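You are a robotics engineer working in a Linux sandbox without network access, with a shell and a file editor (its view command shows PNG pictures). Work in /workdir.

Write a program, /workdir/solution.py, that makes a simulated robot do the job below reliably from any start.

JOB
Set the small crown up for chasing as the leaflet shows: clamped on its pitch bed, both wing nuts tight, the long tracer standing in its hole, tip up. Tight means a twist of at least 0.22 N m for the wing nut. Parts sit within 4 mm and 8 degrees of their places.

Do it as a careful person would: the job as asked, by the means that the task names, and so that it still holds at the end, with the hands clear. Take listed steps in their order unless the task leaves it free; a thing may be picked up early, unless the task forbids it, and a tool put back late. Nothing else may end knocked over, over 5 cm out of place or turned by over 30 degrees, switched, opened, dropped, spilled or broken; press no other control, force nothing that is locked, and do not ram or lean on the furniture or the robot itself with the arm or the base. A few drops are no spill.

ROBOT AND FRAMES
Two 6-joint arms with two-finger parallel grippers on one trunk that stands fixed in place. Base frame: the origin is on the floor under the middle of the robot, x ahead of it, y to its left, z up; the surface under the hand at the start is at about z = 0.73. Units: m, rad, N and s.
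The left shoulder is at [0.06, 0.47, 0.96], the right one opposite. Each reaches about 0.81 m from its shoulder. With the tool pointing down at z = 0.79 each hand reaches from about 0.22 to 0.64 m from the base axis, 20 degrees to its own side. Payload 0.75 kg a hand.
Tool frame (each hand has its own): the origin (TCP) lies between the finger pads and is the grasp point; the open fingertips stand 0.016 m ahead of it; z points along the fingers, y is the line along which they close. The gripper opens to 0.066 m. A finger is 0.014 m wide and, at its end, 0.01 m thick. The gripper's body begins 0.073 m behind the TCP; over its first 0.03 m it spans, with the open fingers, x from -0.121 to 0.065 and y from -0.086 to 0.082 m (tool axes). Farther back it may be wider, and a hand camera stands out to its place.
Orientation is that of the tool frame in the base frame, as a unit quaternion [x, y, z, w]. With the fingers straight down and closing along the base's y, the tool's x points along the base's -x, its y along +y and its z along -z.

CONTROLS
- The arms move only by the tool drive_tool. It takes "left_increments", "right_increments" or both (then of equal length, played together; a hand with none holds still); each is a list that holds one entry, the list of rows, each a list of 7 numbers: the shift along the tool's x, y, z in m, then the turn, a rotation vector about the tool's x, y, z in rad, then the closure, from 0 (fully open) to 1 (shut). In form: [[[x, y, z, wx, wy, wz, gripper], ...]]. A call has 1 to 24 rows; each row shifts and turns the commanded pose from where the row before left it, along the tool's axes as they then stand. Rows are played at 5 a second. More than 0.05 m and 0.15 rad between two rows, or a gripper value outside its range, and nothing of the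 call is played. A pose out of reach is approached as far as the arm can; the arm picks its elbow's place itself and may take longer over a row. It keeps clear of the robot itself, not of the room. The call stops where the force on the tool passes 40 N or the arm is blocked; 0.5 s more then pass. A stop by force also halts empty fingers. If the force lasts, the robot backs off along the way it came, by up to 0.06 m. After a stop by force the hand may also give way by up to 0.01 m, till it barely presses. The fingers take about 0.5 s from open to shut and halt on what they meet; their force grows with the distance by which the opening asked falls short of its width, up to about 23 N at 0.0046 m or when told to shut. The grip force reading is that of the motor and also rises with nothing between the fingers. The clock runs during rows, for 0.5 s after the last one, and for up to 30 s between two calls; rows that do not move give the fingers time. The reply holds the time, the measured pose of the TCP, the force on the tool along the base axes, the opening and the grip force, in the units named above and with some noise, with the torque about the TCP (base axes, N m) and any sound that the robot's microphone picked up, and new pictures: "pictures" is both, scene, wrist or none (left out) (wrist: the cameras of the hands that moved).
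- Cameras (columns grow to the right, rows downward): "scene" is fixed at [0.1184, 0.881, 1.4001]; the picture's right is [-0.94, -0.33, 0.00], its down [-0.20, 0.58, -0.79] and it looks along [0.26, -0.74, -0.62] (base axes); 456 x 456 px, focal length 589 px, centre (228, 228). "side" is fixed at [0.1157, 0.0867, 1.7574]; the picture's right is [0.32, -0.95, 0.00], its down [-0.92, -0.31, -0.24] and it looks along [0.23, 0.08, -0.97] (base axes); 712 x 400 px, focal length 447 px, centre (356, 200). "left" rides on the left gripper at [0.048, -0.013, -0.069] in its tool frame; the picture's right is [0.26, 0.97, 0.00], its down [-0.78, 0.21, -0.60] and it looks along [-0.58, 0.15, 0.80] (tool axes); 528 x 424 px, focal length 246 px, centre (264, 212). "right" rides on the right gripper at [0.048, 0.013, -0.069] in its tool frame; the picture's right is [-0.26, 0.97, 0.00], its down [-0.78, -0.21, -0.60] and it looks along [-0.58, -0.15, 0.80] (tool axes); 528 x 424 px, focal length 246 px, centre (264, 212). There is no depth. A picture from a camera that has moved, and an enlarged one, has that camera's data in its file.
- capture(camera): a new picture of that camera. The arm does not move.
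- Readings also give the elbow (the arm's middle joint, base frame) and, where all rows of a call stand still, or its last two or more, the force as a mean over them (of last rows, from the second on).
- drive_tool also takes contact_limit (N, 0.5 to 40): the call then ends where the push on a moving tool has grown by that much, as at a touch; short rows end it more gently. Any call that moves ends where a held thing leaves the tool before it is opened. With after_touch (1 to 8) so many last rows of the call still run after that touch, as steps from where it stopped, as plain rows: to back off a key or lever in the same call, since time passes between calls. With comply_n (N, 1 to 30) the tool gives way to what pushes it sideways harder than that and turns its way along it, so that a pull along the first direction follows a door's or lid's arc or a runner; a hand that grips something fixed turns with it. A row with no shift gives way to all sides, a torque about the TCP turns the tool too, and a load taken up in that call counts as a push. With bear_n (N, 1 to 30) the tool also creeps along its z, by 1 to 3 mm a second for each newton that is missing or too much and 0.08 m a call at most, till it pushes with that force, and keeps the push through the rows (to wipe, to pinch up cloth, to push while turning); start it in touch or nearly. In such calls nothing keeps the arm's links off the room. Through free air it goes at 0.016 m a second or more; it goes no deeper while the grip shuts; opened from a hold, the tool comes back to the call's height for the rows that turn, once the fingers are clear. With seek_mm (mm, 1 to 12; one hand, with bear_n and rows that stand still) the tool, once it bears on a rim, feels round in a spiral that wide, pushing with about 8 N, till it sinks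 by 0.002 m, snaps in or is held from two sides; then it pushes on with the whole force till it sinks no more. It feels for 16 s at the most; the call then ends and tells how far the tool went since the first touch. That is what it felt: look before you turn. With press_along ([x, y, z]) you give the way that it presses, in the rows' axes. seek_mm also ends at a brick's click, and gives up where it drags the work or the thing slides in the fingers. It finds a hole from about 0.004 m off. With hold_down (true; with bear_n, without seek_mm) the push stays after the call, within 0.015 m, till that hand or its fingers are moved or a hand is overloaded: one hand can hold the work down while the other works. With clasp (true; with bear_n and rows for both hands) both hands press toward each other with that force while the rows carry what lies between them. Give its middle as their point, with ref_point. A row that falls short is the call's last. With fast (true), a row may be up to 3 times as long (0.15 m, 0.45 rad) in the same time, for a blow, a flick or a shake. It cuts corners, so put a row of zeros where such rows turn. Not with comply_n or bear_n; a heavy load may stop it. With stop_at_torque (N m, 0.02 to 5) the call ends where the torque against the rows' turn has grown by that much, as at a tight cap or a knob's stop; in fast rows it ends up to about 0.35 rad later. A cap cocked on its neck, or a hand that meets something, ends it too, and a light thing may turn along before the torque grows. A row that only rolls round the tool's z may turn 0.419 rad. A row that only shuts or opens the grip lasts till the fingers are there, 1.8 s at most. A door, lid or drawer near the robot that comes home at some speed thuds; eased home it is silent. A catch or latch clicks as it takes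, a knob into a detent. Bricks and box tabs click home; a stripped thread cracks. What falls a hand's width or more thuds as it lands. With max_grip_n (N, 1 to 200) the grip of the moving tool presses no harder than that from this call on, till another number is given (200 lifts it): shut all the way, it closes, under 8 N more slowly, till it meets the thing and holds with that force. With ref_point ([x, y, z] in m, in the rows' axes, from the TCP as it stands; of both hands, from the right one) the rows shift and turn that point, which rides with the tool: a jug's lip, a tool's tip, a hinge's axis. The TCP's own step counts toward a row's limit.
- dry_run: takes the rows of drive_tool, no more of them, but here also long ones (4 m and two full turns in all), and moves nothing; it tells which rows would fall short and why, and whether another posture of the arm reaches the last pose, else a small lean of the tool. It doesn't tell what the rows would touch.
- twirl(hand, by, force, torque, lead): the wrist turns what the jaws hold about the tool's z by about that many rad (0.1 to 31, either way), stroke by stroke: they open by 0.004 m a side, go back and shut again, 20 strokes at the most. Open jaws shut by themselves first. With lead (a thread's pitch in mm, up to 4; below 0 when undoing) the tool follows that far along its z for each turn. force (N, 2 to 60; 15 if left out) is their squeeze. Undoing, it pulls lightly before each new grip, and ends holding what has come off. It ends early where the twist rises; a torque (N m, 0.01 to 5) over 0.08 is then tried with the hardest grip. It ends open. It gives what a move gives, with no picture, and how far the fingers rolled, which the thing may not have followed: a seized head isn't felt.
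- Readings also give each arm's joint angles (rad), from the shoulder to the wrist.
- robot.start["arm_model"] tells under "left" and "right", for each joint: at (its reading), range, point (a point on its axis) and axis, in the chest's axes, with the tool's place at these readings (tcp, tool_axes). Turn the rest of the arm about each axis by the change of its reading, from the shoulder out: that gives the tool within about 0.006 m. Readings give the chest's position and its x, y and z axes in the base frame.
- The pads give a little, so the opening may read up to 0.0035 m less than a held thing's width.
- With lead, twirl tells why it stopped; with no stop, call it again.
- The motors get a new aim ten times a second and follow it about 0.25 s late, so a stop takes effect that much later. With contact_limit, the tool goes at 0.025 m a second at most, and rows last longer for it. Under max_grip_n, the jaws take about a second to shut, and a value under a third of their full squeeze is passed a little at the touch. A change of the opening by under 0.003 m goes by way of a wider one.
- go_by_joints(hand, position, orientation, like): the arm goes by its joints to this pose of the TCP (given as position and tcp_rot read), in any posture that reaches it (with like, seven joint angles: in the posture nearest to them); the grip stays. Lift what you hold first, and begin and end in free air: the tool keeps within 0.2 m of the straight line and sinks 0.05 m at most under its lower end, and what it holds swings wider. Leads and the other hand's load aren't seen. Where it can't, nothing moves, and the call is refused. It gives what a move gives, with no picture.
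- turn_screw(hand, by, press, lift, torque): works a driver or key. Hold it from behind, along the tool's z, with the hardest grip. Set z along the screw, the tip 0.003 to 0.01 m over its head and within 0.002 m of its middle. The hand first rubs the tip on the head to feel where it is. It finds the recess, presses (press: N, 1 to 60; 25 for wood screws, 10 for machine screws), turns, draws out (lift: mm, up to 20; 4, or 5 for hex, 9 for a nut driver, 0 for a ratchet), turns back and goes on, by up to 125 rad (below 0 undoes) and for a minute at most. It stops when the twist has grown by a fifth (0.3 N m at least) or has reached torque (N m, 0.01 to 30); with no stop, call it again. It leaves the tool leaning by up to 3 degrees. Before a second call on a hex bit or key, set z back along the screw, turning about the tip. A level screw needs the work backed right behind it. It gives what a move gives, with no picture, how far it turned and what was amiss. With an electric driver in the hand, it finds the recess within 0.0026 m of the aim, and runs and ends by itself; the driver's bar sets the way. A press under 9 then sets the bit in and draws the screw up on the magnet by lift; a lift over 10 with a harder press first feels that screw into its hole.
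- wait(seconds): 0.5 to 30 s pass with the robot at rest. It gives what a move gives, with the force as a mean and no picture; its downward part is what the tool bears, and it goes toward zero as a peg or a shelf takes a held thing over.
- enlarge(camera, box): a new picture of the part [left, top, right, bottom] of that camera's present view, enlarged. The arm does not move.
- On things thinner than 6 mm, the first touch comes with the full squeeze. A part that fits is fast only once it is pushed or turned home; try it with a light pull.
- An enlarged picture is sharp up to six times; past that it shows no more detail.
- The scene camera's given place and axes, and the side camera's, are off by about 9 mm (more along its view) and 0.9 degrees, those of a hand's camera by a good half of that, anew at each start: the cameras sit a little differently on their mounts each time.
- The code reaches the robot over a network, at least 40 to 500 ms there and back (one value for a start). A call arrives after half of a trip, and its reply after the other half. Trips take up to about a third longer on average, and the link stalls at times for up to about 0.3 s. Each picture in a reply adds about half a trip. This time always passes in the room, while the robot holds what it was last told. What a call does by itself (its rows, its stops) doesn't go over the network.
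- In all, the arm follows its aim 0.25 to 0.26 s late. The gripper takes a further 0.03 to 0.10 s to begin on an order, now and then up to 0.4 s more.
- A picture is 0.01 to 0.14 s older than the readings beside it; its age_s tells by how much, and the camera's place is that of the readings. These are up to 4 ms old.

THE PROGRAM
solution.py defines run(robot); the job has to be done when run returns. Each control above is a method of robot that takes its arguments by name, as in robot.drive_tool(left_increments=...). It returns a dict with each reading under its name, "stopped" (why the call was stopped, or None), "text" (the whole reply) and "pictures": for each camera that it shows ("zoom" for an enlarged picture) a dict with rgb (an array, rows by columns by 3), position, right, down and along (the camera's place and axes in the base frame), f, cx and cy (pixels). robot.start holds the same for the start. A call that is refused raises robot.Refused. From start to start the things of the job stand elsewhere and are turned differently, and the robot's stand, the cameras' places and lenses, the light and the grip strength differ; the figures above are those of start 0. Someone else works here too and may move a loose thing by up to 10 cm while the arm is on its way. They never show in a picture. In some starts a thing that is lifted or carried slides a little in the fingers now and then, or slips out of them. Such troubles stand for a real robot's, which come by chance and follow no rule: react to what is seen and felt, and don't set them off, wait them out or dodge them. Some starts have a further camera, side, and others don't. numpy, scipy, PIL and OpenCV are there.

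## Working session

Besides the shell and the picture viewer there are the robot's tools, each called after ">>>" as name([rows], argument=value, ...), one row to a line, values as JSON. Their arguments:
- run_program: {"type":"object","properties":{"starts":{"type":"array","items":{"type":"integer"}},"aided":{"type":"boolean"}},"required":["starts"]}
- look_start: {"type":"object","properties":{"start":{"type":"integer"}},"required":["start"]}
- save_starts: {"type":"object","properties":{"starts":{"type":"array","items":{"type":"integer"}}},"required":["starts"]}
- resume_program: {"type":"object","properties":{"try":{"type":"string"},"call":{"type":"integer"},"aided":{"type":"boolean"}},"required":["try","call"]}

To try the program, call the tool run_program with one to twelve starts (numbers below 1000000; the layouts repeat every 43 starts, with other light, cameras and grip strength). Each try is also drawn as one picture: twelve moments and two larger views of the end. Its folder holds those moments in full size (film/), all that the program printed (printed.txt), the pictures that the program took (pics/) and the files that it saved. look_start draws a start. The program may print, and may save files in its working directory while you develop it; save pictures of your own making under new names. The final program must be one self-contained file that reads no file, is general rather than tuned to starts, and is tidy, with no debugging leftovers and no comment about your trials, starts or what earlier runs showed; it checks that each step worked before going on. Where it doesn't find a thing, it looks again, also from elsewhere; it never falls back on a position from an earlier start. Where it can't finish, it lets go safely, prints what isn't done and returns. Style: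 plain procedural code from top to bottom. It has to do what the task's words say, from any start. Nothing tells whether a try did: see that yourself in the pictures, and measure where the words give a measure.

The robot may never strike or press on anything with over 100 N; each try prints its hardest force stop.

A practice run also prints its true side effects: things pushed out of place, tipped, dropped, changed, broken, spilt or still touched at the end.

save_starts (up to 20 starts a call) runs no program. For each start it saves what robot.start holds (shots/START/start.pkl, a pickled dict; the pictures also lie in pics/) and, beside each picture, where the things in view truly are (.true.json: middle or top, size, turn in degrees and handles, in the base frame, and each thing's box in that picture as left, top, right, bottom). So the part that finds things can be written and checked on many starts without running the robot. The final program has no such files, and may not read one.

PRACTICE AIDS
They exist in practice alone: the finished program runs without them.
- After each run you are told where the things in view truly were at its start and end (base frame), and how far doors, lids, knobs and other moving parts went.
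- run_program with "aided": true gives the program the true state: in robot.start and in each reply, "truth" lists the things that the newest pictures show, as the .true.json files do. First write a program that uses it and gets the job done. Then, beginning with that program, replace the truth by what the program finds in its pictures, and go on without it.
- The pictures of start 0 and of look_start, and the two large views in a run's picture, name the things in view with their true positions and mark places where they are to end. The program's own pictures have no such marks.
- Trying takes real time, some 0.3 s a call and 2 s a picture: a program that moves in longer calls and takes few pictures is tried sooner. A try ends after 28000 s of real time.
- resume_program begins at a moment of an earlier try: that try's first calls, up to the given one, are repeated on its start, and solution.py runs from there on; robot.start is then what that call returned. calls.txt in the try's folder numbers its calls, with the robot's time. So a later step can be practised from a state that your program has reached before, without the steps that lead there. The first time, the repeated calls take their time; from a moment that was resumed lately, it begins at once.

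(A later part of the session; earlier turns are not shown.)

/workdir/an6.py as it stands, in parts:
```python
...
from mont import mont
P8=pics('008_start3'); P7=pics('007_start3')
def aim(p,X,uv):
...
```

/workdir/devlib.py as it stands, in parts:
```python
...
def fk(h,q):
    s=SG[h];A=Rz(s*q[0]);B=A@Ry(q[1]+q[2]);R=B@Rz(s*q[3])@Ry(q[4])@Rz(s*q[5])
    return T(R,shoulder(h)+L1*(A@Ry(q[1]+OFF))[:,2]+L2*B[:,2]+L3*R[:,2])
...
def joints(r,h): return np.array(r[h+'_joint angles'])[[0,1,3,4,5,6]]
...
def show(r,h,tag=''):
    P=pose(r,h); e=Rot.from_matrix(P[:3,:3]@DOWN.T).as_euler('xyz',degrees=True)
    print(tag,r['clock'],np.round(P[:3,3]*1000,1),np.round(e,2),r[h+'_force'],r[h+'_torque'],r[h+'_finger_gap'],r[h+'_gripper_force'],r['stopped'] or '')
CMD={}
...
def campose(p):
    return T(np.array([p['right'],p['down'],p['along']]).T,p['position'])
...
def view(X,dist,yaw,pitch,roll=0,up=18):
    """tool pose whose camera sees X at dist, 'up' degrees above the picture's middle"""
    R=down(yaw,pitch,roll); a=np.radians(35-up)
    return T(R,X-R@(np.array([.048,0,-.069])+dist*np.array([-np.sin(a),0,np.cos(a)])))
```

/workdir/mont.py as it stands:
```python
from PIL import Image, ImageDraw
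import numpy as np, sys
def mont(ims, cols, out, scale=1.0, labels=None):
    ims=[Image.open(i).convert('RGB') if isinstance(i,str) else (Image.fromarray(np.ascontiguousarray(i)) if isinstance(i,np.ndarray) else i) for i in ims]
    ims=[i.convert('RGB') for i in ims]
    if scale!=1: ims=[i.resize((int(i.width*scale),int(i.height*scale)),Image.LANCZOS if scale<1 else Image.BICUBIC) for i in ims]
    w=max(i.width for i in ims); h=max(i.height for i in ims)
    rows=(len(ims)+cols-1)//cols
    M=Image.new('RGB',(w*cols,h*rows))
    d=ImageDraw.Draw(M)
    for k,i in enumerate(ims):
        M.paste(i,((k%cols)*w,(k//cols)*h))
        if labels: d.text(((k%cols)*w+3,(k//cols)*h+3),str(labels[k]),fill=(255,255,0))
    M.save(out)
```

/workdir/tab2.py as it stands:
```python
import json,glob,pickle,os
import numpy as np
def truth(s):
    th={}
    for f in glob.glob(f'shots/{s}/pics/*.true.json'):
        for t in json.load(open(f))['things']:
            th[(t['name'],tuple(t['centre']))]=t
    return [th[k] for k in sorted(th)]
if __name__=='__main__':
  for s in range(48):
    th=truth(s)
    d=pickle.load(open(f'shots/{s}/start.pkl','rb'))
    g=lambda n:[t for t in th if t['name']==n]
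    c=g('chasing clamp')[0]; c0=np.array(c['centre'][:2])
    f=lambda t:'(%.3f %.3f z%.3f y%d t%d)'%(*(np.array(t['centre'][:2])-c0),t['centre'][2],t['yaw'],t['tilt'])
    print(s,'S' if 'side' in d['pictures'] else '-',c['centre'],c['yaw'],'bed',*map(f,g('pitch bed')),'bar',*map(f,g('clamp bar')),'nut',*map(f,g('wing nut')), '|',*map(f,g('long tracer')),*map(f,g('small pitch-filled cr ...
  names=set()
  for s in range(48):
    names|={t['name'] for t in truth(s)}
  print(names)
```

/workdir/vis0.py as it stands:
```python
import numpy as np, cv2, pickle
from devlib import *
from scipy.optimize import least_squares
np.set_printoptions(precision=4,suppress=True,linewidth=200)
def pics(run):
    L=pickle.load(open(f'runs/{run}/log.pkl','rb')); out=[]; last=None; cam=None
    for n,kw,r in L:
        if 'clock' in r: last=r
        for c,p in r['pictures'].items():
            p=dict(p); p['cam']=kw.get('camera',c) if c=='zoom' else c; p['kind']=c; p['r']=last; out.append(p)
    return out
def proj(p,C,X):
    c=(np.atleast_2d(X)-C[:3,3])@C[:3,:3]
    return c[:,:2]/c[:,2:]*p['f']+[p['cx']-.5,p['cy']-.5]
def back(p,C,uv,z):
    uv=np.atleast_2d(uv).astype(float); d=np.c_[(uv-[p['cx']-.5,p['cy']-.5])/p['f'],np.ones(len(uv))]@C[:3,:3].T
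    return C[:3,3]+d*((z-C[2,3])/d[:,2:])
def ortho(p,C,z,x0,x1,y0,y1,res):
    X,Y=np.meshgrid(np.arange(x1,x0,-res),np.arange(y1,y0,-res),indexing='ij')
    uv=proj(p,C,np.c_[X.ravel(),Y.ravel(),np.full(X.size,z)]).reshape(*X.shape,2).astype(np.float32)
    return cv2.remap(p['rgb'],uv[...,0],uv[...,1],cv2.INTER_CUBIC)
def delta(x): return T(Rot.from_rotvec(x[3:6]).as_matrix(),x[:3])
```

```bash
cd /workdir; python3 -c "import matplotlib" ; cat > plot.py <<'E'
import numpy as np, cv2
COL=[(220,0,0),(0,150,0),(0,0,230),(200,130,0),(160,0,160),(0,150,150),(0,0,0)]
def plot(series,w=420,h=260,title='',dots=False):
    im=np.full((h,w,3),255,np.uint8)
    X=np.concatenate([s[0] for s in series]);Y=np.concatenate([s[1] for s in series])
    x0,x1,y0,y1=X.min(),X.max(),Y.min(),Y.max(); y1+=1e-9; x1+=1e-9
    f=lambda x,y:np.c_[40+(np.array(x)-x0)/(x1-x0)*(w-50),h-20-(np.array(y)-y0)/(y1-y0)*(h-35)].round().astype(np.int32)
    def ticks(a,b):
        s=10**np.floor(np.log10((b-a)/3)); s*=1 if (b-a)/s<8 else 2 if (b-a)/s<16 else 5
        return np.arange(np.ceil(a/s),b/s)*s
    for t in ticks(y0,y1):
        p=f([x0,x1],[t,t]); cv2.line(im,tuple(p[0].tolist()),tuple(p[1].tolist()),(220,220,220)); cv2.putText(im,'%g'%round(t,6),(0,int(p[0,1])+3),0,.35,(0,0,0))
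    for t in ticks(x0,x1):
        p=f([t,t],[y0,y1]); cv2.line(im,tuple(p[0].tolist()),tuple(p[1].tolist()),(220,220,220)); cv2.putText(im,'%g'%round(t,6),(int(p[0,0])-8,h-5),0,.35,(0,0,0))
    for k,(x,y) in enumerate(series):
        p=f(x,y)
        if not dots: cv2.polylines(im,[p],False,COL[k%7],1,cv2.LINE_AA)
        for u in p: cv2.circle(im,tuple(u.tolist()),2 if dots else 1,COL[k%7],-1)
    cv2.putText(im,title,(45,11),0,.4,(0,0,0)); return im
E
python3 - <<'E'
from vis0 import *
from plot import plot
from mont import mont
import glob
ims=[]
for j in range(6):
    S=[]
    for f in sorted(glob.glob('runs/010*/D.pkl')):
        D=pickle.load(open(f,'rb')); n=len(D)//2
        for d in (D[:n],D[n:]):
            c=np.array([x[0] for x in d]); q=np.array([x[1] for x in d])
            S.append((np.arange(n),(c-q)[:,j]*1e3))
    ims.append(plot(S,500,300,'cmd-q joint %d'%j))
mont(ims,3,'pics/fr.png')
E
```

```text
Traceback (most recent call last):
  File "<string>", line 1, in <module>
    import matplotlib
ModuleNotFoundError: No module named 'matplotlib'
```

View /workdir/pics/fr.png

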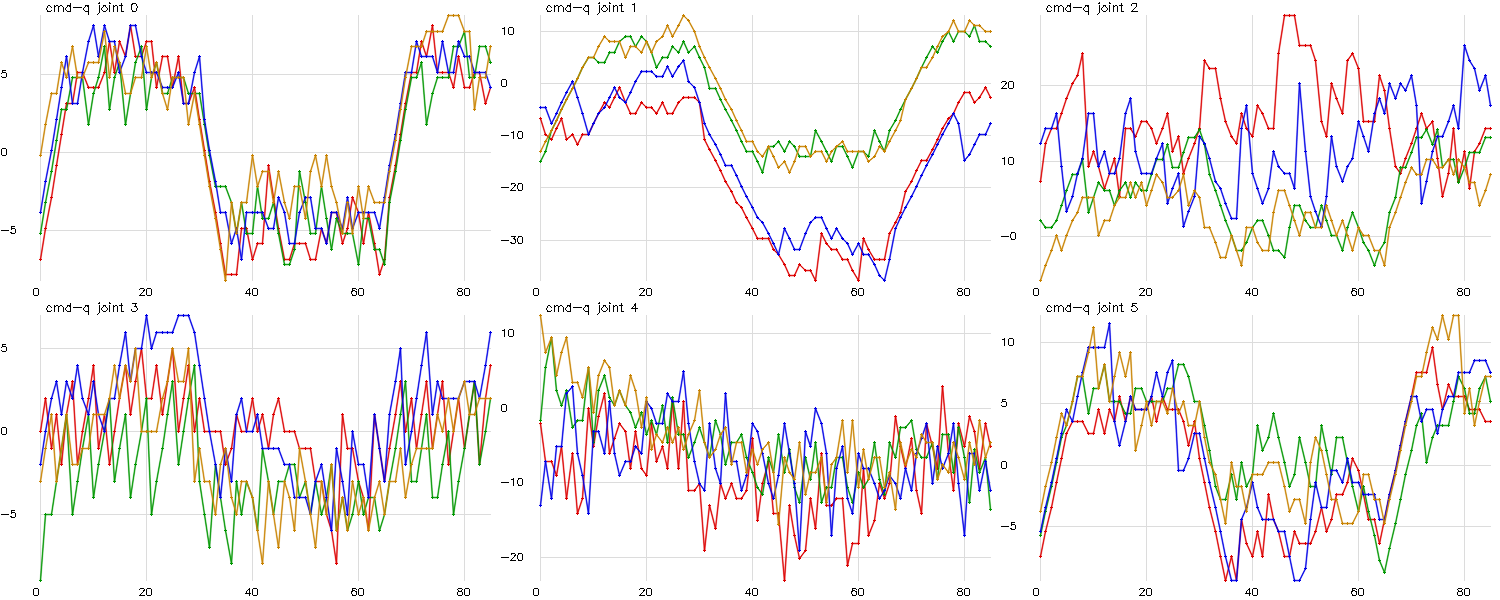

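```bash
cd /workdir; python3 - <<'E'
from vis0 import *
from plot import plot
from mont import mont
import glob
ims=[]
DD=[]
for f in sorted(glob.glob('runs/010*/D.pkl')):
    D=pickle.load(open(f,'rb')); n=len(D)//2
    DD+=[D[:n],D[n:]]
for j in (0,1,2,3,4,5):
    ims.append(plot([(np.arange(n),np.array([x[1][j]-d[0][1][j] for x in d])*1e3) for d in DD[:2]],500,300,'q %d'%j))
for j in range(3):
    ims.append(plot([(np.arange(n),np.array([(fk('right',x[0])-x[2])[j,3] for x in d])*1e3) for d in DD],500,300,'cmd-pos %d'%j))
mont(ims,3,'pics/fr.png')
print(np.diff([x[3] for x in DD[0]]))
E
```

```text
[1.2 1.1 1.2 1.3 1.2 1.2 1.1 1.3 1.1 1.3 1.2 1.1 1.2 1.2 1.1 1.2 1.2 1.1 1.2 1.3 1.2 1.1 1.2 1.2 1.2 1.2 1.2 1.1 1.2 1.1 1.2 1.2 1.2 1.1 1.2 1.1 1.2 1.3 1.1 1.2 1.2 1.1 1.2 1.2 1.4 1.1 1.2 1.2 1.1
 1.2 1.1 1.2 1.2 1.3 1.2 1.2 1.2 1.1 1.2 1.2 1.1 1.2 1.2 1.2 1.4 1.2 1.1 1.3 1.2 1.2 1.2 1.1 1.2 1.2 1.2 1.1 1.2 1.2 1.3 1.2 1.1 1.2 1.2 1.2 1.2]
```

View /workdir/pics/fr.png

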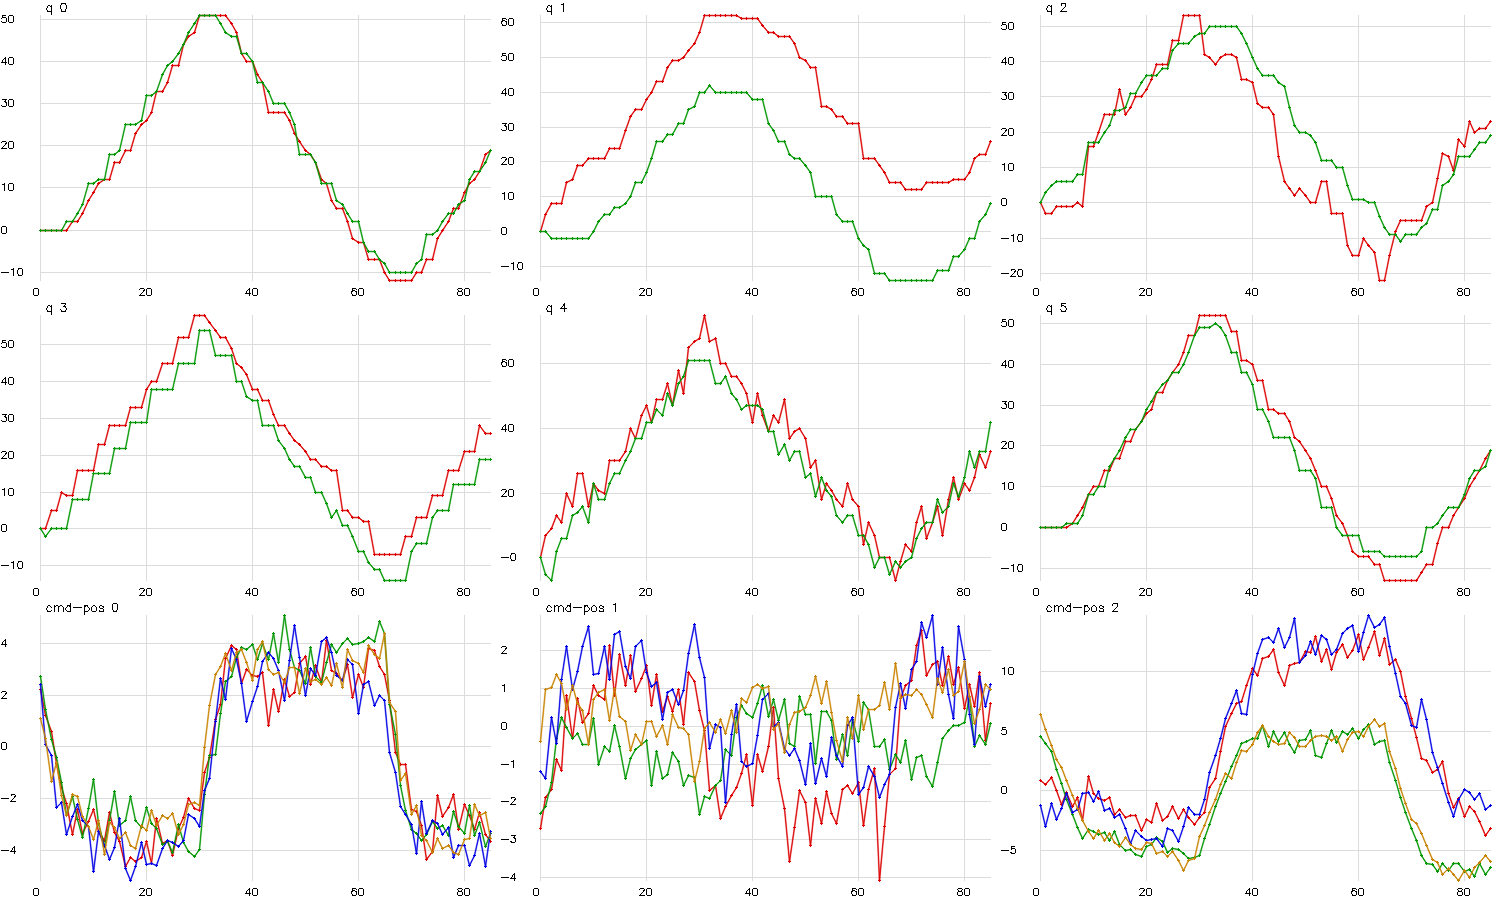

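```bash
cd /workdir; python3 - <<'E'
from vis0 import *
from mont import mont
ims=[]
for s in (0,9,16,23):
    P=[p for p in pics(f'009_start{s}') if p['kind'] in('left','right')][2:]
    ims+=[P[3]['rgb'],P[16]['rgb'],P[40]['rgb']]
mont(ims,3,'pics/a.png')
E
```

```text
(no output)
```

View /workdir/pics/a.png

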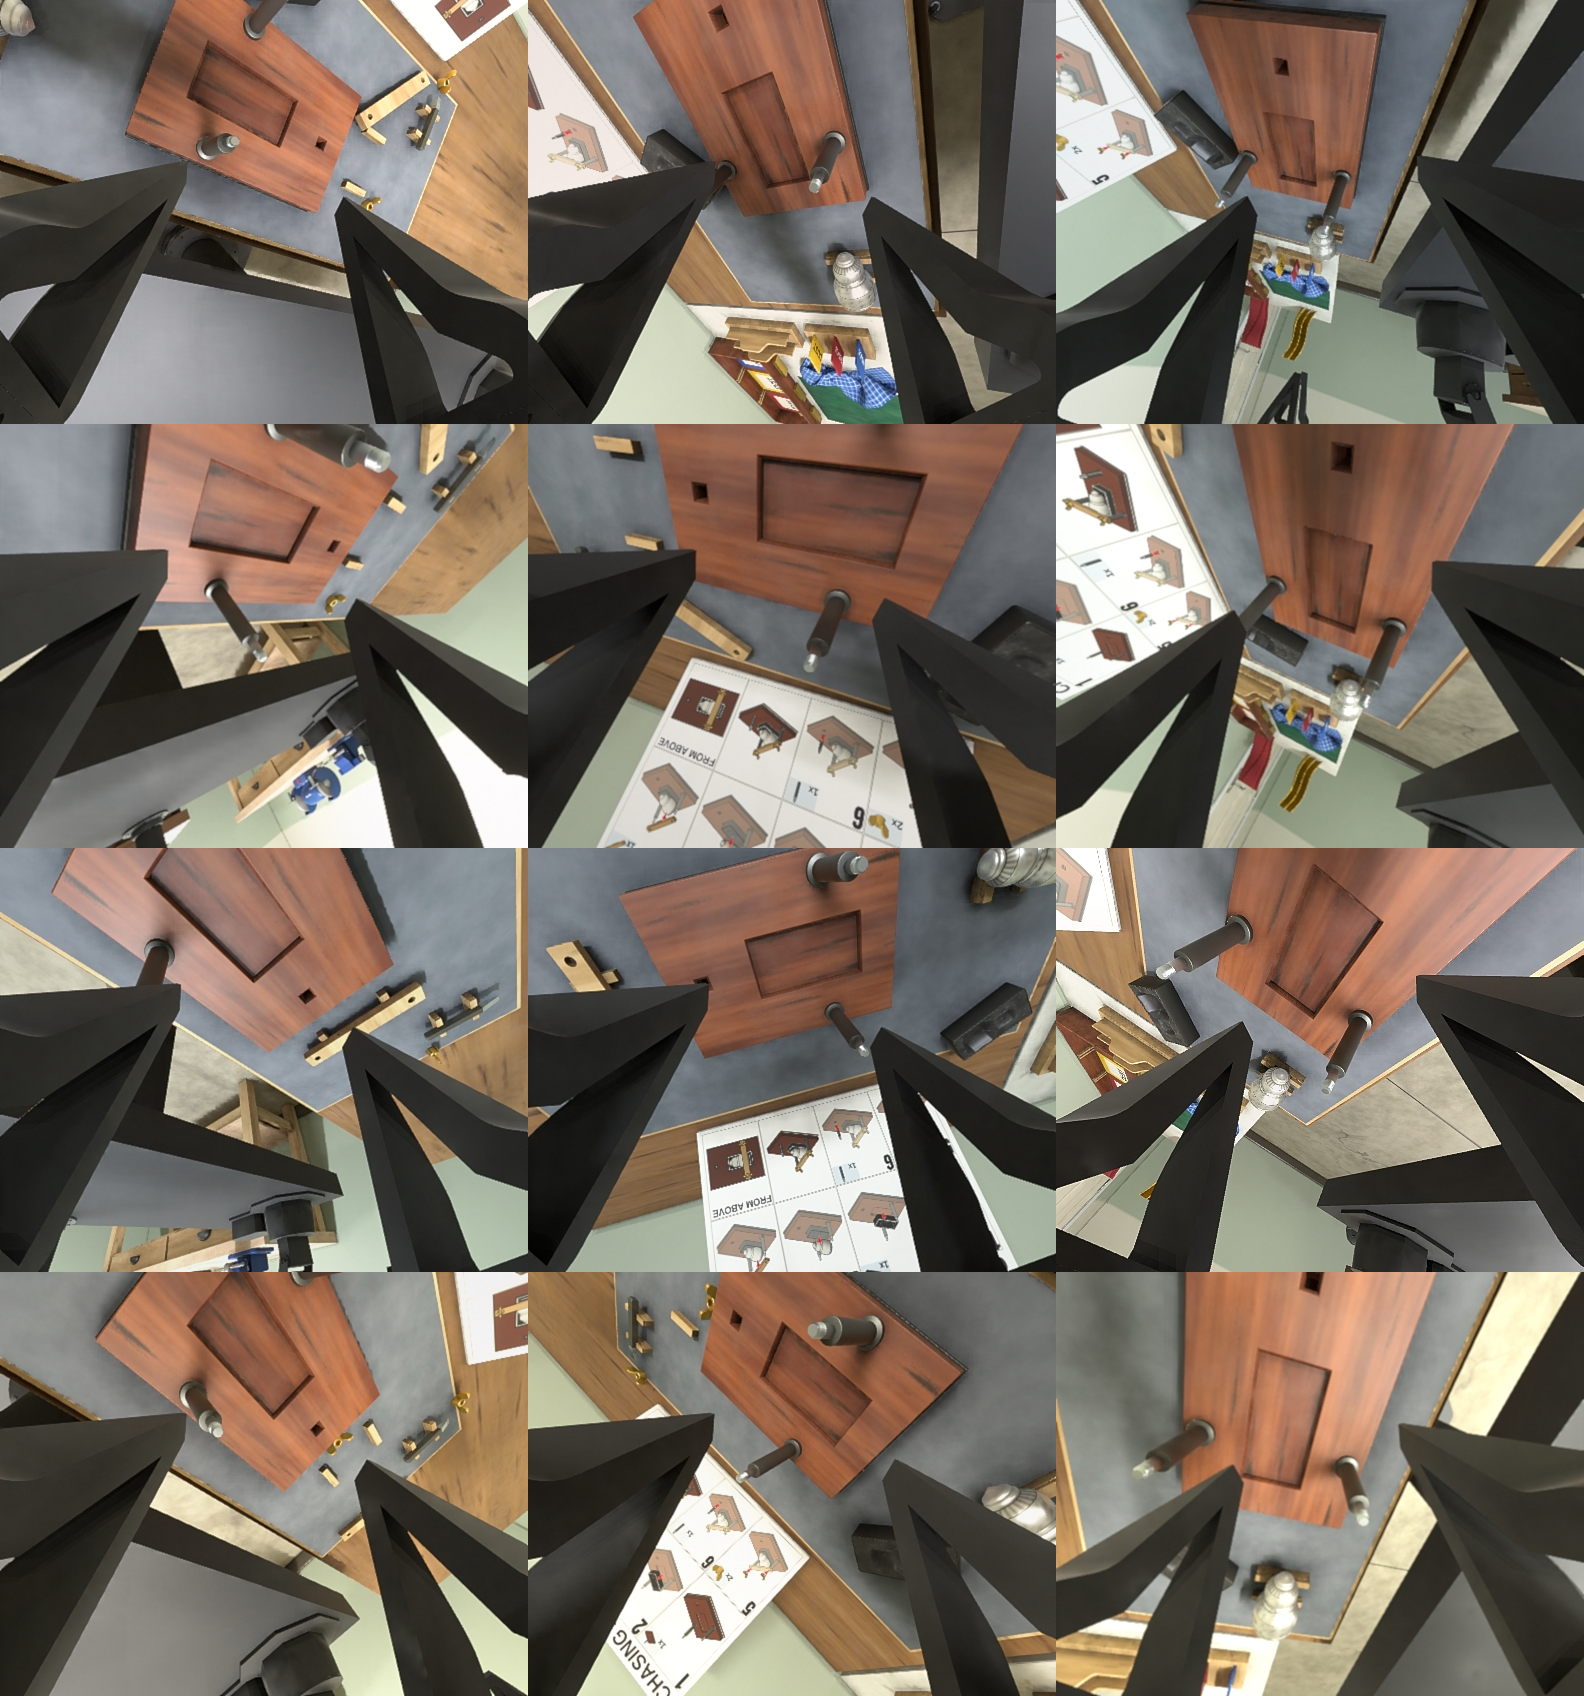

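```bash
mkdir -p /workdir/src; cd /workdir; cat > src/a_geometry.py <<'E'
"""Sets the small crown up for chasing: bed, crown, bar, two wing nuts, tracer.

All places are kept in the work frame: the origin lies on the board under the middle of the clamp's base, y points
from the square hole toward the studs and z points up. Shapes are written in mm, everything else in m and rad.
"""
import cv2
import numpy as np
from scipy.spatial import ConvexHull
from scipy.spatial.transform import Rotation

MM = 0.001
DEG = np.pi / 180
HANDS = ('left', 'right')
SIDE = {'left': -1, 'right': 1}
OTHER = {'left': 'right', 'right': 'left'}


# ---------------------------------------------------------------- poses

def shift(x=0.0, y=0.0, z=0.0):
    pose = np.eye(4)
    pose[:3, 3] = x, y, z
    return pose


def spin(axis, angle):
    """The turn about x, y or z (axis 0, 1 or 2)."""
    pose = np.eye(4)
    i, j = (axis + 1) % 3, (axis + 2) % 3
    pose[i, i] = pose[j, j] = np.cos(angle)
    pose[j, i] = np.sin(angle)
    pose[i, j] = -pose[j, i]
    return pose


def to_pose(six):
    """The pose of a shift and a rotation vector."""
    pose = shift(*six[:3])
    pose[:3, :3] = cv2.Rodrigues(np.array(six[3:], float))[0]
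    return pose


def to_six(pose):
    return np.r_[pose[:3, 3], Rotation.from_matrix(pose[:3, :3]).as_rotvec()]


def inv(pose):
    return np.linalg.inv(pose)


def norm(vectors):
    return np.linalg.norm(vectors, axis=-1)


def unit(vectors):
    return vectors / (norm(vectors)[..., None] + 1e-12)


def apply(pose, points):
    return np.asarray(points) @ pose[:3, :3].T + pose[:3, 3]


def nudged(pose, six):
    """The pose shifted, and turned about its own origin, along the outer axes."""
    return shift(*pose[:3, 3]) @ to_pose(six) @ shift(*-pose[:3, 3]) @ pose


def between(start, end):
    """The nudge that leads from one pose to another."""
    return np.r_[end[:3, 3] - start[:3, 3], Rotation.from_matrix(end[:3, :3] @ start[:3, :3].T).as_rotvec()]


# ---------------------------------------------------------------- shapes

def solid(points, drawn=True):
    """The convex body round these points: its faces, and its edges with the normals of the two faces at each."""
    hull = ConvexHull(np.array(points, float) * MM)
    faces = hull.equations
    i, k = np.nonzero(hull.neighbors > np.arange(len(faces))[:, None])
    j = hull.neighbors[i, k]
    bend = (faces[i, :3] * faces[j, :3]).sum(1)
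    ends = [hull.points[hull.simplices[i, (k + n) % 3]] for n in (1, 2)]
    edges = np.stack(ends + [faces[i, :3], faces[j, :3]], 1)
    keep = (bend < 0.99999) & drawn
    return dict(faces=np.unique(faces.round(7), axis=0), edges=edges[keep], sharp=bend[keep] < 0.8,
                corners=hull.points[hull.vertices])


def block(xs, ys, zs, drawn=True):
    return solid([(x, y, z) for x in xs for y in ys for z in zs], drawn)


def circle(radius, z, x=0, y=0):
    angles = np.arange(24) * 15 * DEG
    return np.c_[x + 1.006 * radius * np.cos(angles), y + 1.006 * radius * np.sin(angles), np.full(24, z)]


def lathed(profile, x=0, y=0, drawn=True):
    return solid(np.vstack([circle(radius, z, x, y) for radius, z in profile]), drawn)


def rim(loop, normal=(0, 0, 1)):
    """The rim of a hole in a face."""
    loop = np.array(loop, float) * MM
    normals = np.tile(normal, (len(loop), 1))
    return dict(faces=None, edges=np.stack([loop, np.roll(loop, -1, 0), normals, normals], 1),
                sharp=np.ones(len(loop), bool), corners=loop)


def oblong(xs, ys, z):
    return [(xs[0], ys[0], z), (xs[1], ys[0], z), (xs[1], ys[1], z), (xs[0], ys[1], z)]


def behind(points, eye, shape, pose, margin=-0.0001):
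    """Which of the points the shape hides from the eye."""
    points, eye = apply(inv(pose), points), apply(inv(pose), eye)
    hidden = np.zeros(len(points), bool)
    for part in shape:
        faces = part['faces']
        if faces is not None:
            at_point = points @ faces[:, :3].T + faces[:, 3] - margin
            at_eye = faces[:, :3] @ eye + faces[:, 3] - margin
            crossing = at_point / (at_point - at_eye + 1e-15)
            enters = np.where(at_point > 0, np.where(at_eye < 0, crossing, 2), 0).max(1)
            leaves = np.where((at_point <= 0) & (at_eye > 0), crossing, 1).min(1)
            hidden |= enters < leaves
    return hidden


def outline(shape, pose, eye, spacing):
    """Points on the edges seen from the eye, about `spacing` rad apart, each with the way across the edge."""
    near = apply(inv(pose), eye)
    edges = np.concatenate([part['edges'] for part in shape])
    sharp = np.concatenate([part['sharp'] for part in shape])
    facing = ((near - edges[:, :1]) * edges[:, 2:]).sum(2) > 0
    edges = edges[(facing[:, 0] != facing[:, 1]) | (facing.all(1) & sharp)]
    along, sight = edges[:, 1] - edges[:, 0], near - edges[:, :2].mean(1)
    lengths = norm(np.cross(along, sight)) / (sight ** 2).sum(1) / spacing
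    ends = np.r_[0, np.cumsum(lengths)]
    steps = np.arange(0.5, ends[-1], max(1, ends[-1] / 4000))
    i = np.searchsorted(ends, steps) - 1
    points = edges[i, 0] + along[i] * ((steps - ends[i]) / lengths[i])[:, None]
    across = unit(np.cross(along[i], near - points))
    across *= np.where((across * (edges[i, 2] + edges[i, 3])).sum(1) < 0, -1, 1)[:, None]
    points, across = apply(pose, points), across @ pose[:3, :3].T
    seen = ~behind(points, eye, shape, pose)
    return points[seen], across[seen]
E
cat > src/b_things.py <<'E'


# ---------------------------------------------------------------- the things of the job

STUDS = ((-68.0, 46.0), (68.0, 46.0))
BASE = [block((-85, 85), (-120, 120), (7.5, 31)),
        block((-87, 87), (-122, 122), (0, 7.5), drawn=False),
        rim(oblong((-30.6, 30.6), (-32.8, 82.8), 31)),
        rim(oblong((-7.25, 7.25), (-92.25, -77.75), 31))]
BASE += [lathed(profile, x, y) for x, y in STUDS
         for profile in (((11.8, 31), (11.8, 35.5)), ((7.9, 35.5), (7.9, 102.4)), ((4, 102.4), (4, 121.7), (3, 123.4)))]
E
cat > src/c_fit.py <<'E'


# ---------------------------------------------------------------- fitting shapes to pictures

def project(view, points):
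    local = apply(inv(view['camera']), points)
    depth = np.maximum(local[..., 2:], 0.001)
    return local[..., :2] / depth * view['f'] + view['centre']


def sample(image, pixels):
    pixels = pixels.astype(np.float32)
    return cv2.remap(image, pixels[..., 0], pixels[..., 1], cv2.INTER_LINEAR, borderMode=cv2.BORDER_REPLICATE)


def make_view(picture, camera):
    """A picture made ready for fitting: its brightness and two colour differences, and the camera's pose."""
    rgb = cv2.GaussianBlur(picture['rgb'].astype(np.float32), (0, 0), 0.7)
    mix = np.float32([[0.33, 0.33, 0.33], [1.2, -1.2, 0], [0.6, 0.6, -1.2]])
    return dict(rgb=rgb, tones=rgb @ mix.T, f=picture['f'], camera=camera, hiding=[],
                centre=np.array([picture['cx'], picture['cy']]) - 0.5)


def in_sight(view, points, border=2):
    """Which of the points lie in the picture with nothing known in front of them."""
    pixels = project(view, points)
    seen = ((pixels > border) & (pixels < np.array(view['rgb'].shape[1::-1]) - border - 1)).all(1)
    for shape, pose in view['hiding']:
        seen[seen] = ~behind(points[seen], view['camera'][:3, 3], shape, pose, 0.0006)
    return seen


def edge_points(view, shape, pose, spacing=4):
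    """The shape's visible edge points, their pixels, their normals there, and how a nudge moves them along these."""
    camera = view['camera']
    points, across = outline(shape, pose, camera[:3, 3], spacing / view['f'])
    seen = in_sight(view, points)
    points, across = points[seen], across[seen]
    flat = across @ camera[:3, :2]
    scale = view['f'] / ((points - camera[:3, 3]) @ camera[:3, 2]) / norm(flat)
    slopes = np.c_[across, np.cross(points - pose[:3, 3], across)] * scale[:, None]
    return project(view, points), unit(flat), slopes


def edge_peaks(view, pixels, normals, reach):
    """The places and strengths of the picture's edges within reach (px) across each edge point."""
    steps = np.arange(-reach - 1, reach + 1.1, 0.5)
    profile = sample(view['tones'], pixels[:, None] + normals[:, None] * steps[:, None])
    change = norm(profile[:, 2:] - profile[:, :-2])
    before, here, after = change[:, :-2], change[:, 1:-1], change[:, 2:]
    peak = (here >= before) & (here > after)
    places = steps[2:-2] + peak * 0.25 * (before - after) / np.minimum(before - 2 * here + after, -1e-6)
    return places, peak * here ** 2 / (here ** 2 + 8 ** 2)


def fit(views, shape, pose, spread, reaches=(8, 4, 3)):
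    """Moves the shape, within the covariance `spread`, onto the edges in the views.

    Returns its pose, the share of its visible edges that were found, and what the pictures tell of it (information).
    """
    prior, total = np.linalg.inv(spread), np.zeros(6)
    for reach in reaches:
        found = [(view, *edge_points(view, shape, pose)) for view in views]
        found = [(*edge_peaks(view, pixels, normals, reach), slopes) for view, pixels, normals, slopes in found
                 if len(pixels)]
        if sum(len(part[0]) for part in found) < 8:
            return pose, 0.0, np.zeros((6, 6))
        places, strengths, slopes = (np.concatenate(column) for column in zip(*found))
        step = np.zeros(6)
        for width in np.geomspace(reach / 2, max(reach / 6, 0.6), 7):
            weights = strengths * np.exp(-0.5 * ((places - (slopes @ step)[:, None]) / width) ** 2)
            support = weights.sum(1)
            offsets = (weights * places).sum(1) / (support + 1e-9)
            support = support / (support + 0.15)
            weighted = slopes.T * support / (8 * width ** 2)
            step = np.linalg.solve(weighted @ slopes + prior, weighted @ offsets - prior @ total)
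        pose, total = nudged(pose, step), total + step
    return pose, support.mean(), weighted @ slopes


def best_slide(view, shape, pose, reach):
    """The slide of the shape's outline over the picture, up to `reach` px, that meets most edges, and its score."""
    if 'edges' not in view:
        dx, dy = (cv2.Sobel(view['tones'], -1, *order) / 8 for order in ((1, 0), (0, 1)))
        change = np.stack([norm(dx * np.cos(a) + dy * np.sin(a)) for a in np.arange(8) * np.pi / 8])
        aligned = (change / (change.max(0) + 1e-6)) ** 4 * change ** 2 / (change ** 2 + 8 ** 2)
        view['edges'] = np.pad([cv2.GaussianBlur(layer, (0, 0), 1.0) for layer in aligned],
                               ((0, 0), (80, 80), (80, 80)), constant_values=0.1)
    pixels, normals, _ = edge_points(view, shape, pose)
    if len(pixels) < 8:
        return np.zeros(2), 0.0
    layers = np.round(np.arctan2(normals[:, 1], normals[:, 0]) / np.pi * 8).astype(int) % 8
    votes = sum(view['edges'][layer, v - reach:v + reach + 1, u - reach:u + reach + 1]
                for layer, (u, v) in zip(layers, np.round(pixels).astype(int) + 80)) / len(pixels)
    v, u = np.unravel_index(votes.argmax(), votes.shape)
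    return np.array([u - reach, v - reach]), votes.max()
E
cat > dev.py <<'E'
import glob,os,pickle,sys
for f in sorted(glob.glob('/workdir/src/[a-y]_*.py')): exec(compile(open(f).read(),f,'exec'))
from mont import mont
from plot import plot
import devlib as dl
from vis0 import pics
np.set_printoptions(precision=3,suppress=True,linewidth=200)
def overlay(view,items,scale=1,cols=((0,255,0),(255,0,255),(0,255,255),(255,255,0),(255,0,0))):
    im=cv2.resize(np.clip(view['rgb'],0,255).astype(np.uint8),None,fx=scale,fy=scale,interpolation=cv2.INTER_CUBIC)
    for k,(shape,pose) in enumerate(items):
        px=edge_points(view,shape,pose,3/scale)[0]
        for u,v in np.round((px+.5)*scale-.5).astype(int): im[v,u]=cols[k%len(cols)]
    return im
E
cat > an9.py <<'E'
from dev import *
from tab2 import truth
FING=[solid([(x,y,z) for x,y,z in ((-6,0,17),(6,0,17),(-6,3,17),(6,3,17),(-20,0,-45),(20,0,-45),(-20,45,-60),(20,45,-60),(-20,0,-60),(20,0,-60))])]
out={}
ims=[]
for s,run in ((0,'009_start0'),(9,'009_start9'),(16,'009_start16'),(23,'009_start23'),(3,'007_start3')):
    c=[t for t in truth(s) if t['name']=='chasing clamp'][0]['centre']; B=shift(c[0],c[1],.745)
    out[s]=[]
    for i,p in enumerate(pics(run)):
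        if p['kind'] not in HANDS: continue
        h=p['kind']; C0=inv(B)@dl.campose(p); v=make_view(p,C0)
        tool=inv(B)@dl.pose(p['r'],h); g=p['r'][h+'_finger_gap']/2
        H=inv(tool)@C0
        def setcam(C):
            v['camera']=C; t=C@inv(H); v['hiding']=[(FING,t@shift(0,g-.003,0)),(FING,t@spin(2,np.pi)@shift(0,g-.003,0))]
        best=[]
        for a in (-3,0,3):
            C=C0@spin(2,a*DEG); setcam(C); d,sc=best_slide(v,BASE,np.eye(4),40)
            C=C@to_pose([0,0,0,d[1]/v['f']*.85,-d[0]/v['f']*.85,0]); setcam(C)
            o=np.eye(4)
            P,sc2,info=fit([v],BASE,o,np.diag([.02]*3+[.06]*3)**2,(12,6,4,3))
            best.append((sc2,inv(P)@C))
        sc,C=max(best,key=lambda b:b[0]); setcam(C)
        P,sc,info=fit([v],BASE,np.eye(4),np.diag([.02]*3+[.06]*3)**2,(3,3)); C=inv(P)@C; setcam(C)
        n=len(edge_points(v,BASE,np.eye(4))[0])
        e=between(C0,C); sd=np.sqrt(np.diag(np.linalg.inv(info+1e-3*np.eye(6))))
        print(s,i,h[0],'%.2f'%sc,n,np.round(e[:3]*1e3,1),np.round(e[3:]/DEG,1),np.round(sd[:3]*1e3,2),np.round(sd[3:]/DEG,2))
        out[s].append(dict(i=i,h=h,C0=C0,C=C,info=info,sc=sc,n=n,B=B,q=dl.joints(p['r'],h),r={k:w for k,w in p['r'].items() if k!='pictures'}))
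        if sc<.6 and n>100: ims.append(overlay(v,[(BASE,np.eye(4))]))
pickle.dump(out,open('cams.pkl','wb'))
if ims: mont(ims[:9],3,'pics/a.png')
E
export OMP_NUM_THREADS=1; time python3 an9.py > o.txt; head -70 o.txt; awk '$4<0.6' o.txt | wc -l; wc -l o.txt
```

```text
0 1 r 0.54 90 [-11.   10.5   9.8] [2.5 2.8 1.5] [1.9  2.39 4.15] [1.31 1.68 0.71]
0 2 l 0.81 278 [-7.  -5.   4.5] [-2.2  0.6  3.2] [0.29 0.24 0.57] [0.18 0.24 0.14]
0 4 l 0.77 391 [ 1.3 11.3  2.8] [-2.2  0.2  3.9] [0.18 0.15 0.26] [0.11 0.14 0.11]
0 5 l 0.78 366 [ 1.5 10.8  2.8] [-2.   0.2  4. ] [0.17 0.16 0.26] [0.12 0.14 0.1 ]
0 6 l 0.78 347 [ 0.9 11.1  3. ] [-2.5  0.2  3.8] [0.21 0.17 0.34] [0.13 0.17 0.12]
0 7 l 0.79 342 [0.7 8.6 2. ] [-2.5  1.4  2.9] [0.26 0.22 0.49] [0.18 0.19 0.12]
0 8 l 0.81 310 [-3.3  8.6  2.2] [-1.5  0.2  3.2] [0.17 0.21 0.37] [0.18 0.21 0.1 ]
0 9 l 0.81 314 [-3.4  8.   2.5] [-1.4  0.2  3.3] [0.17 0.21 0.37] [0.19 0.21 0.1 ]
0 10 l 0.80 301 [-3.3  8.5  1.9] [-1.7  0.3  3.2] [0.18 0.21 0.4 ] [0.16 0.23 0.11]
0 11 l 0.78 400 [-8.7  4.3 -0.3] [-1.8  1.2  3.9] [0.2  0.18 0.27] [0.12 0.11 0.08]
0 12 l 0.81 318 [-6.4 -1.8  6.5] [-1.3  0.8  3.6] [0.21 0.26 0.5 ] [0.19 0.22 0.12]
0 13 l 0.81 306 [-6.3 -2.2  6.5] [-1.2  0.8  3.6] [0.22 0.27 0.5 ] [0.2  0.22 0.13]
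0 14 l 0.80 319 [-7.2 -1.7  5.6] [-1.7  0.7  3.4] [0.2  0.24 0.47] [0.17 0.23 0.12]
0 15 l 0.80 397 [-8.8 -3.1  3.8] [-2.1  1.4  3.2] [0.2  0.2  0.42] [0.17 0.19 0.1 ]
0 16 l 0.82 324 [-1.2 -4.4  8.7] [-2.6  1.   3.6] [0.23 0.22 0.5 ] [0.19 0.23 0.12]
0 17 l 0.82 333 [-0.9 -5.3  8.7] [-2.4  1.   3.7] [0.24 0.2  0.48] [0.18 0.23 0.12]
0 18 l 0.81 292 [-1.9 -4.3  8.3] [-2.9  1.   3.3] [0.23 0.24 0.56] [0.2  0.24 0.13]
0 19 l 0.79 356 [-6.8 -5.5  2.8] [-2.7  1.5  2.8] [0.28 0.26 0.47] [0.26 0.23 0.14]
0 20 l 0.78 337 [-2.7 -7.1  5.3] [-3.   1.3  3.1] [0.27 0.22 0.45] [0.2  0.19 0.13]
0 21 l 0.80 309 [-3.  -7.3  5. ] [-2.9  1.1  3.2] [0.28 0.25 0.46] [0.19 0.2  0.14]
0 22 l 0.75 358 [-3.2 -6.9  5.8] [-3.2  1.3  2.8] [0.26 0.25 0.5 ] [0.21 0.23 0.13]
0 23 l 0.81 277 [ 4.9 -4.6  7.4] [-2.6  0.4  3.6] [0.24 0.27 0.61] [0.24 0.32 0.15]
0 24 l 0.83 276 [ 8.5 -2.2  6.3] [-2.4  0.4  3.7] [0.31 0.21 0.56] [0.31 0.49 0.17]
0 25 l 0.82 275 [ 8.9 -2.5  5.9] [-2.2  0.4  3.8] [0.27 0.22 0.52] [0.27 0.41 0.17]
0 26 l 0.83 343 [ 5.9 -2.   7.9] [-2.6 -0.   3.4] [0.24 0.22 0.58] [0.27 0.27 0.13]
0 27 l 0.81 247 [ 2.9 -7.7  2. ] [-2.6  0.2  2.8] [0.2  0.45 0.55] [0.3  0.32 0.24]
0 28 l 0.82 318 [ 3.2 -2.2  7.8] [-3.2  0.6  3.1] [0.22 0.21 0.45] [0.19 0.25 0.13]
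0 29 l 0.83 315 [ 3.2 -2.9  7.3] [-3.1  0.5  3.2] [0.21 0.21 0.42] [0.19 0.22 0.12]
0 30 l 0.83 283 [ 2.1 -2.   8.2] [-3.5  0.6  2.8] [0.26 0.21 0.54] [0.26 0.39 0.14]
0 31 l 0.81 330 [ 1.9 -4.1  6.5] [-3.1  1.1  2.9] [0.21 0.22 0.46] [0.28 0.22 0.13]
0 32 l 0.75 333 [-6.7 -5.6  4.8] [-2.1  0.8  3.4] [0.26 0.25 0.53] [0.17 0.23 0.12]
0 34 l 0.76 279 [-6.7 -5.6  4.9] [-2.1  0.8  3.4] [0.26 0.27 0.6 ] [0.2  0.23 0.14]
0 36 l 0.76 302 [-6.8 -5.6  4.8] [-2.1  0.8  3.4] [0.25 0.29 0.6 ] [0.2  0.21 0.14]
0 38 r 0.77 319 [ 7.2 -1.7  4.1] [3.7 1.6 0.9] [0.22 0.36 0.49] [0.28 0.23 0.14]
0 39 r 0.77 323 [ 7.  -0.8  4. ] [3.8 1.7 0.8] [0.2  0.33 0.45] [0.27 0.21 0.17]
0 40 r 0.79 306 [ 6.8 -2.3  5. ] [3.5 1.3 0.9] [0.27 0.52 0.69] [0.34 0.28 0.16]
0 41 r 0.81 283 [6.4 0.7 0.5] [2.1 3.  1.4] [0.21 0.22 0.36] [0.22 0.29 0.15]
0 42 r 0.77 346 [ 9.1 -3.7  0.8] [3.2 2.  1.2] [0.19 0.21 0.31] [0.21 0.2  0.14]
0 43 r 0.77 359 [ 9.2 -3.2  0.6] [3.2 2.1 1.1] [0.16 0.2  0.26] [0.19 0.18 0.13]
0 44 r 0.77 295 [ 9.9 -5.1  1.3] [3.1 1.7 1.2] [0.26 0.26 0.45] [0.24 0.26 0.17]
0 45 r 0.79 371 [ 8.8 -8.  -2.3] [ 1.3  2.8 -0. ] [0.2  0.38 0.36] [0.21 0.19 0.1 ]
0 46 r 0.79 362 [ 7.7 -8.3 -1.9] [1.7 3.3 0.9] [0.26 0.39 0.49] [0.23 0.26 0.13]
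0 47 r 0.77 366 [ 7.2 -8.  -1.7] [1.7 3.4 0.9] [0.29 0.37 0.47] [0.22 0.25 0.13]
0 48 r 0.78 230 [ 7.2 -8.4 -1.6] [1.6 2.9 1.1] [0.34 0.71 0.73] [0.32 0.33 0.22]
0 49 r 0.77 328 [ 6.  -9.4 -1.8] [2.3 2.9 1.1] [0.2  0.3  0.35] [0.22 0.21 0.16]
0 50 r 0.77 301 [  5.1 -10.5  -1.7] [1.2 3.3 0.3] [0.39 0.51 0.55] [0.24 0.28 0.16]
0 51 r 0.77 315 [  4.2 -10.1  -1.9] [1.1 3.2 0.3] [0.45 0.56 0.58] [0.24 0.29 0.16]
0 52 r 0.75 248 [  6.1 -11.2  -3.8] [1.4 2.8 0.6] [0.31 0.7  0.66] [0.3  0.32 0.2 ]
0 53 r 0.74 368 [  0.9 -10.3   2.1] [3.3 2.8 1.7] [0.27 0.39 0.59] [0.31 0.26 0.14]
0 54 r 0.75 359 [-1.2 -9.6  2.1] [2.2 3.5 1.8] [0.37 0.38 0.58] [0.32 0.28 0.15]
0 55 r 0.73 326 [ -1.4 -10.    1.1] [2.4 3.6 1.8] [0.5  0.47 0.71] [0.38 0.33 0.18]
0 56 r 0.72 328 [ -0.4 -10.7   0.2] [2.2 3.1 2.1] [0.29 0.36 0.52] [0.28 0.24 0.18]
0 57 r 0.77 350 [-1.5 -9.8  2.6] [3.7 2.1 1.1] [0.22 0.31 0.45] [0.27 0.21 0.12]
0 58 r 0.78 328 [-0.9 -8.9  5. ] [4.  1.9 0.5] [0.19 0.29 0.39] [0.25 0.21 0.13]
0 59 r 0.79 327 [-0.8 -8.3  5.7] [4.1 2.  0.3] [0.2  0.27 0.34] [0.24 0.19 0.12]
0 60 r 0.76 261 [-0.3 -9.8  4.2] [4.  1.6 0.7] [0.38 0.38 0.74] [0.32 0.41 0.18]
0 61 r 0.81 299 [-4.2 -8.9  9.2] [4.5 1.7 1.3] [0.19 0.24 0.39] [0.23 0.29 0.14]
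0 62 r 0.80 290 [-5.1 -6.4  6.6] [3.8 2.2 1.7] [0.24 0.26 0.5 ] [0.28 0.35 0.15]
0 63 r 0.81 299 [-5.  -6.1  7.1] [3.8 2.3 1.7] [0.25 0.26 0.51] [0.26 0.34 0.15]
0 64 r 0.80 249 [-5.5 -6.8  5.6] [3.5 1.7 2. ] [0.25 0.33 0.62] [0.36 0.43 0.17]
0 65 r 0.77 354 [-3.2 -7.4 -2.2] [0.9 3.9 1.9] [0.32 0.23 0.37] [0.15 0.15 0.13]
0 66 r 0.76 358 [-3.1 -7.4 -2.2] [0.9 3.9 1.9] [0.33 0.24 0.38] [0.15 0.16 0.13]
0 68 r 0.78 331 [-3.  -7.  -2.2] [0.9 3.8 1.8] [0.31 0.26 0.39] [0.16 0.16 0.13]
0 70 r 0.77 359 [-3.  -7.4 -2.3] [0.9 3.9 1.9] [0.3  0.24 0.36] [0.15 0.16 0.12]
9 1 r 0.74 234 [  7.1  -4.4 -12.2] [-1.8 -0.3 -0.5] [0.34 0.45 0.81] [0.29 0.3  0.17]
9 2 l 0.76 203 [13.7  4.5 -3.5] [2.6 0.6 2. ] [0.49 0.55 1.21] [0.31 0.38 0.18]
9 4 l 0.79 384 [-4.8  2.2 -9.1] [1.4 3.  1.2] [0.18 0.25 0.46] [0.17 0.18 0.1 ]
9 5 l 0.79 309 [-4.9  3.3 -8.6] [1.5 2.9 1.2] [0.3  0.23 0.46] [0.14 0.18 0.13]
9 6 l 0.78 369 [ -4.    2.5 -10.1] [1.1 3.1 1.2] [0.3  0.28 0.62] [0.21 0.26 0.13]
9 7 l 0.76 356 [-5.7 -5.  -7. ] [-0.   3.4 -0. ] [0.2  0.21 0.25] [0.12 0.12 0.13]
4
298 o.txt
real	1m58.100s
user	1m41.074s
sys	0m13.722s
```

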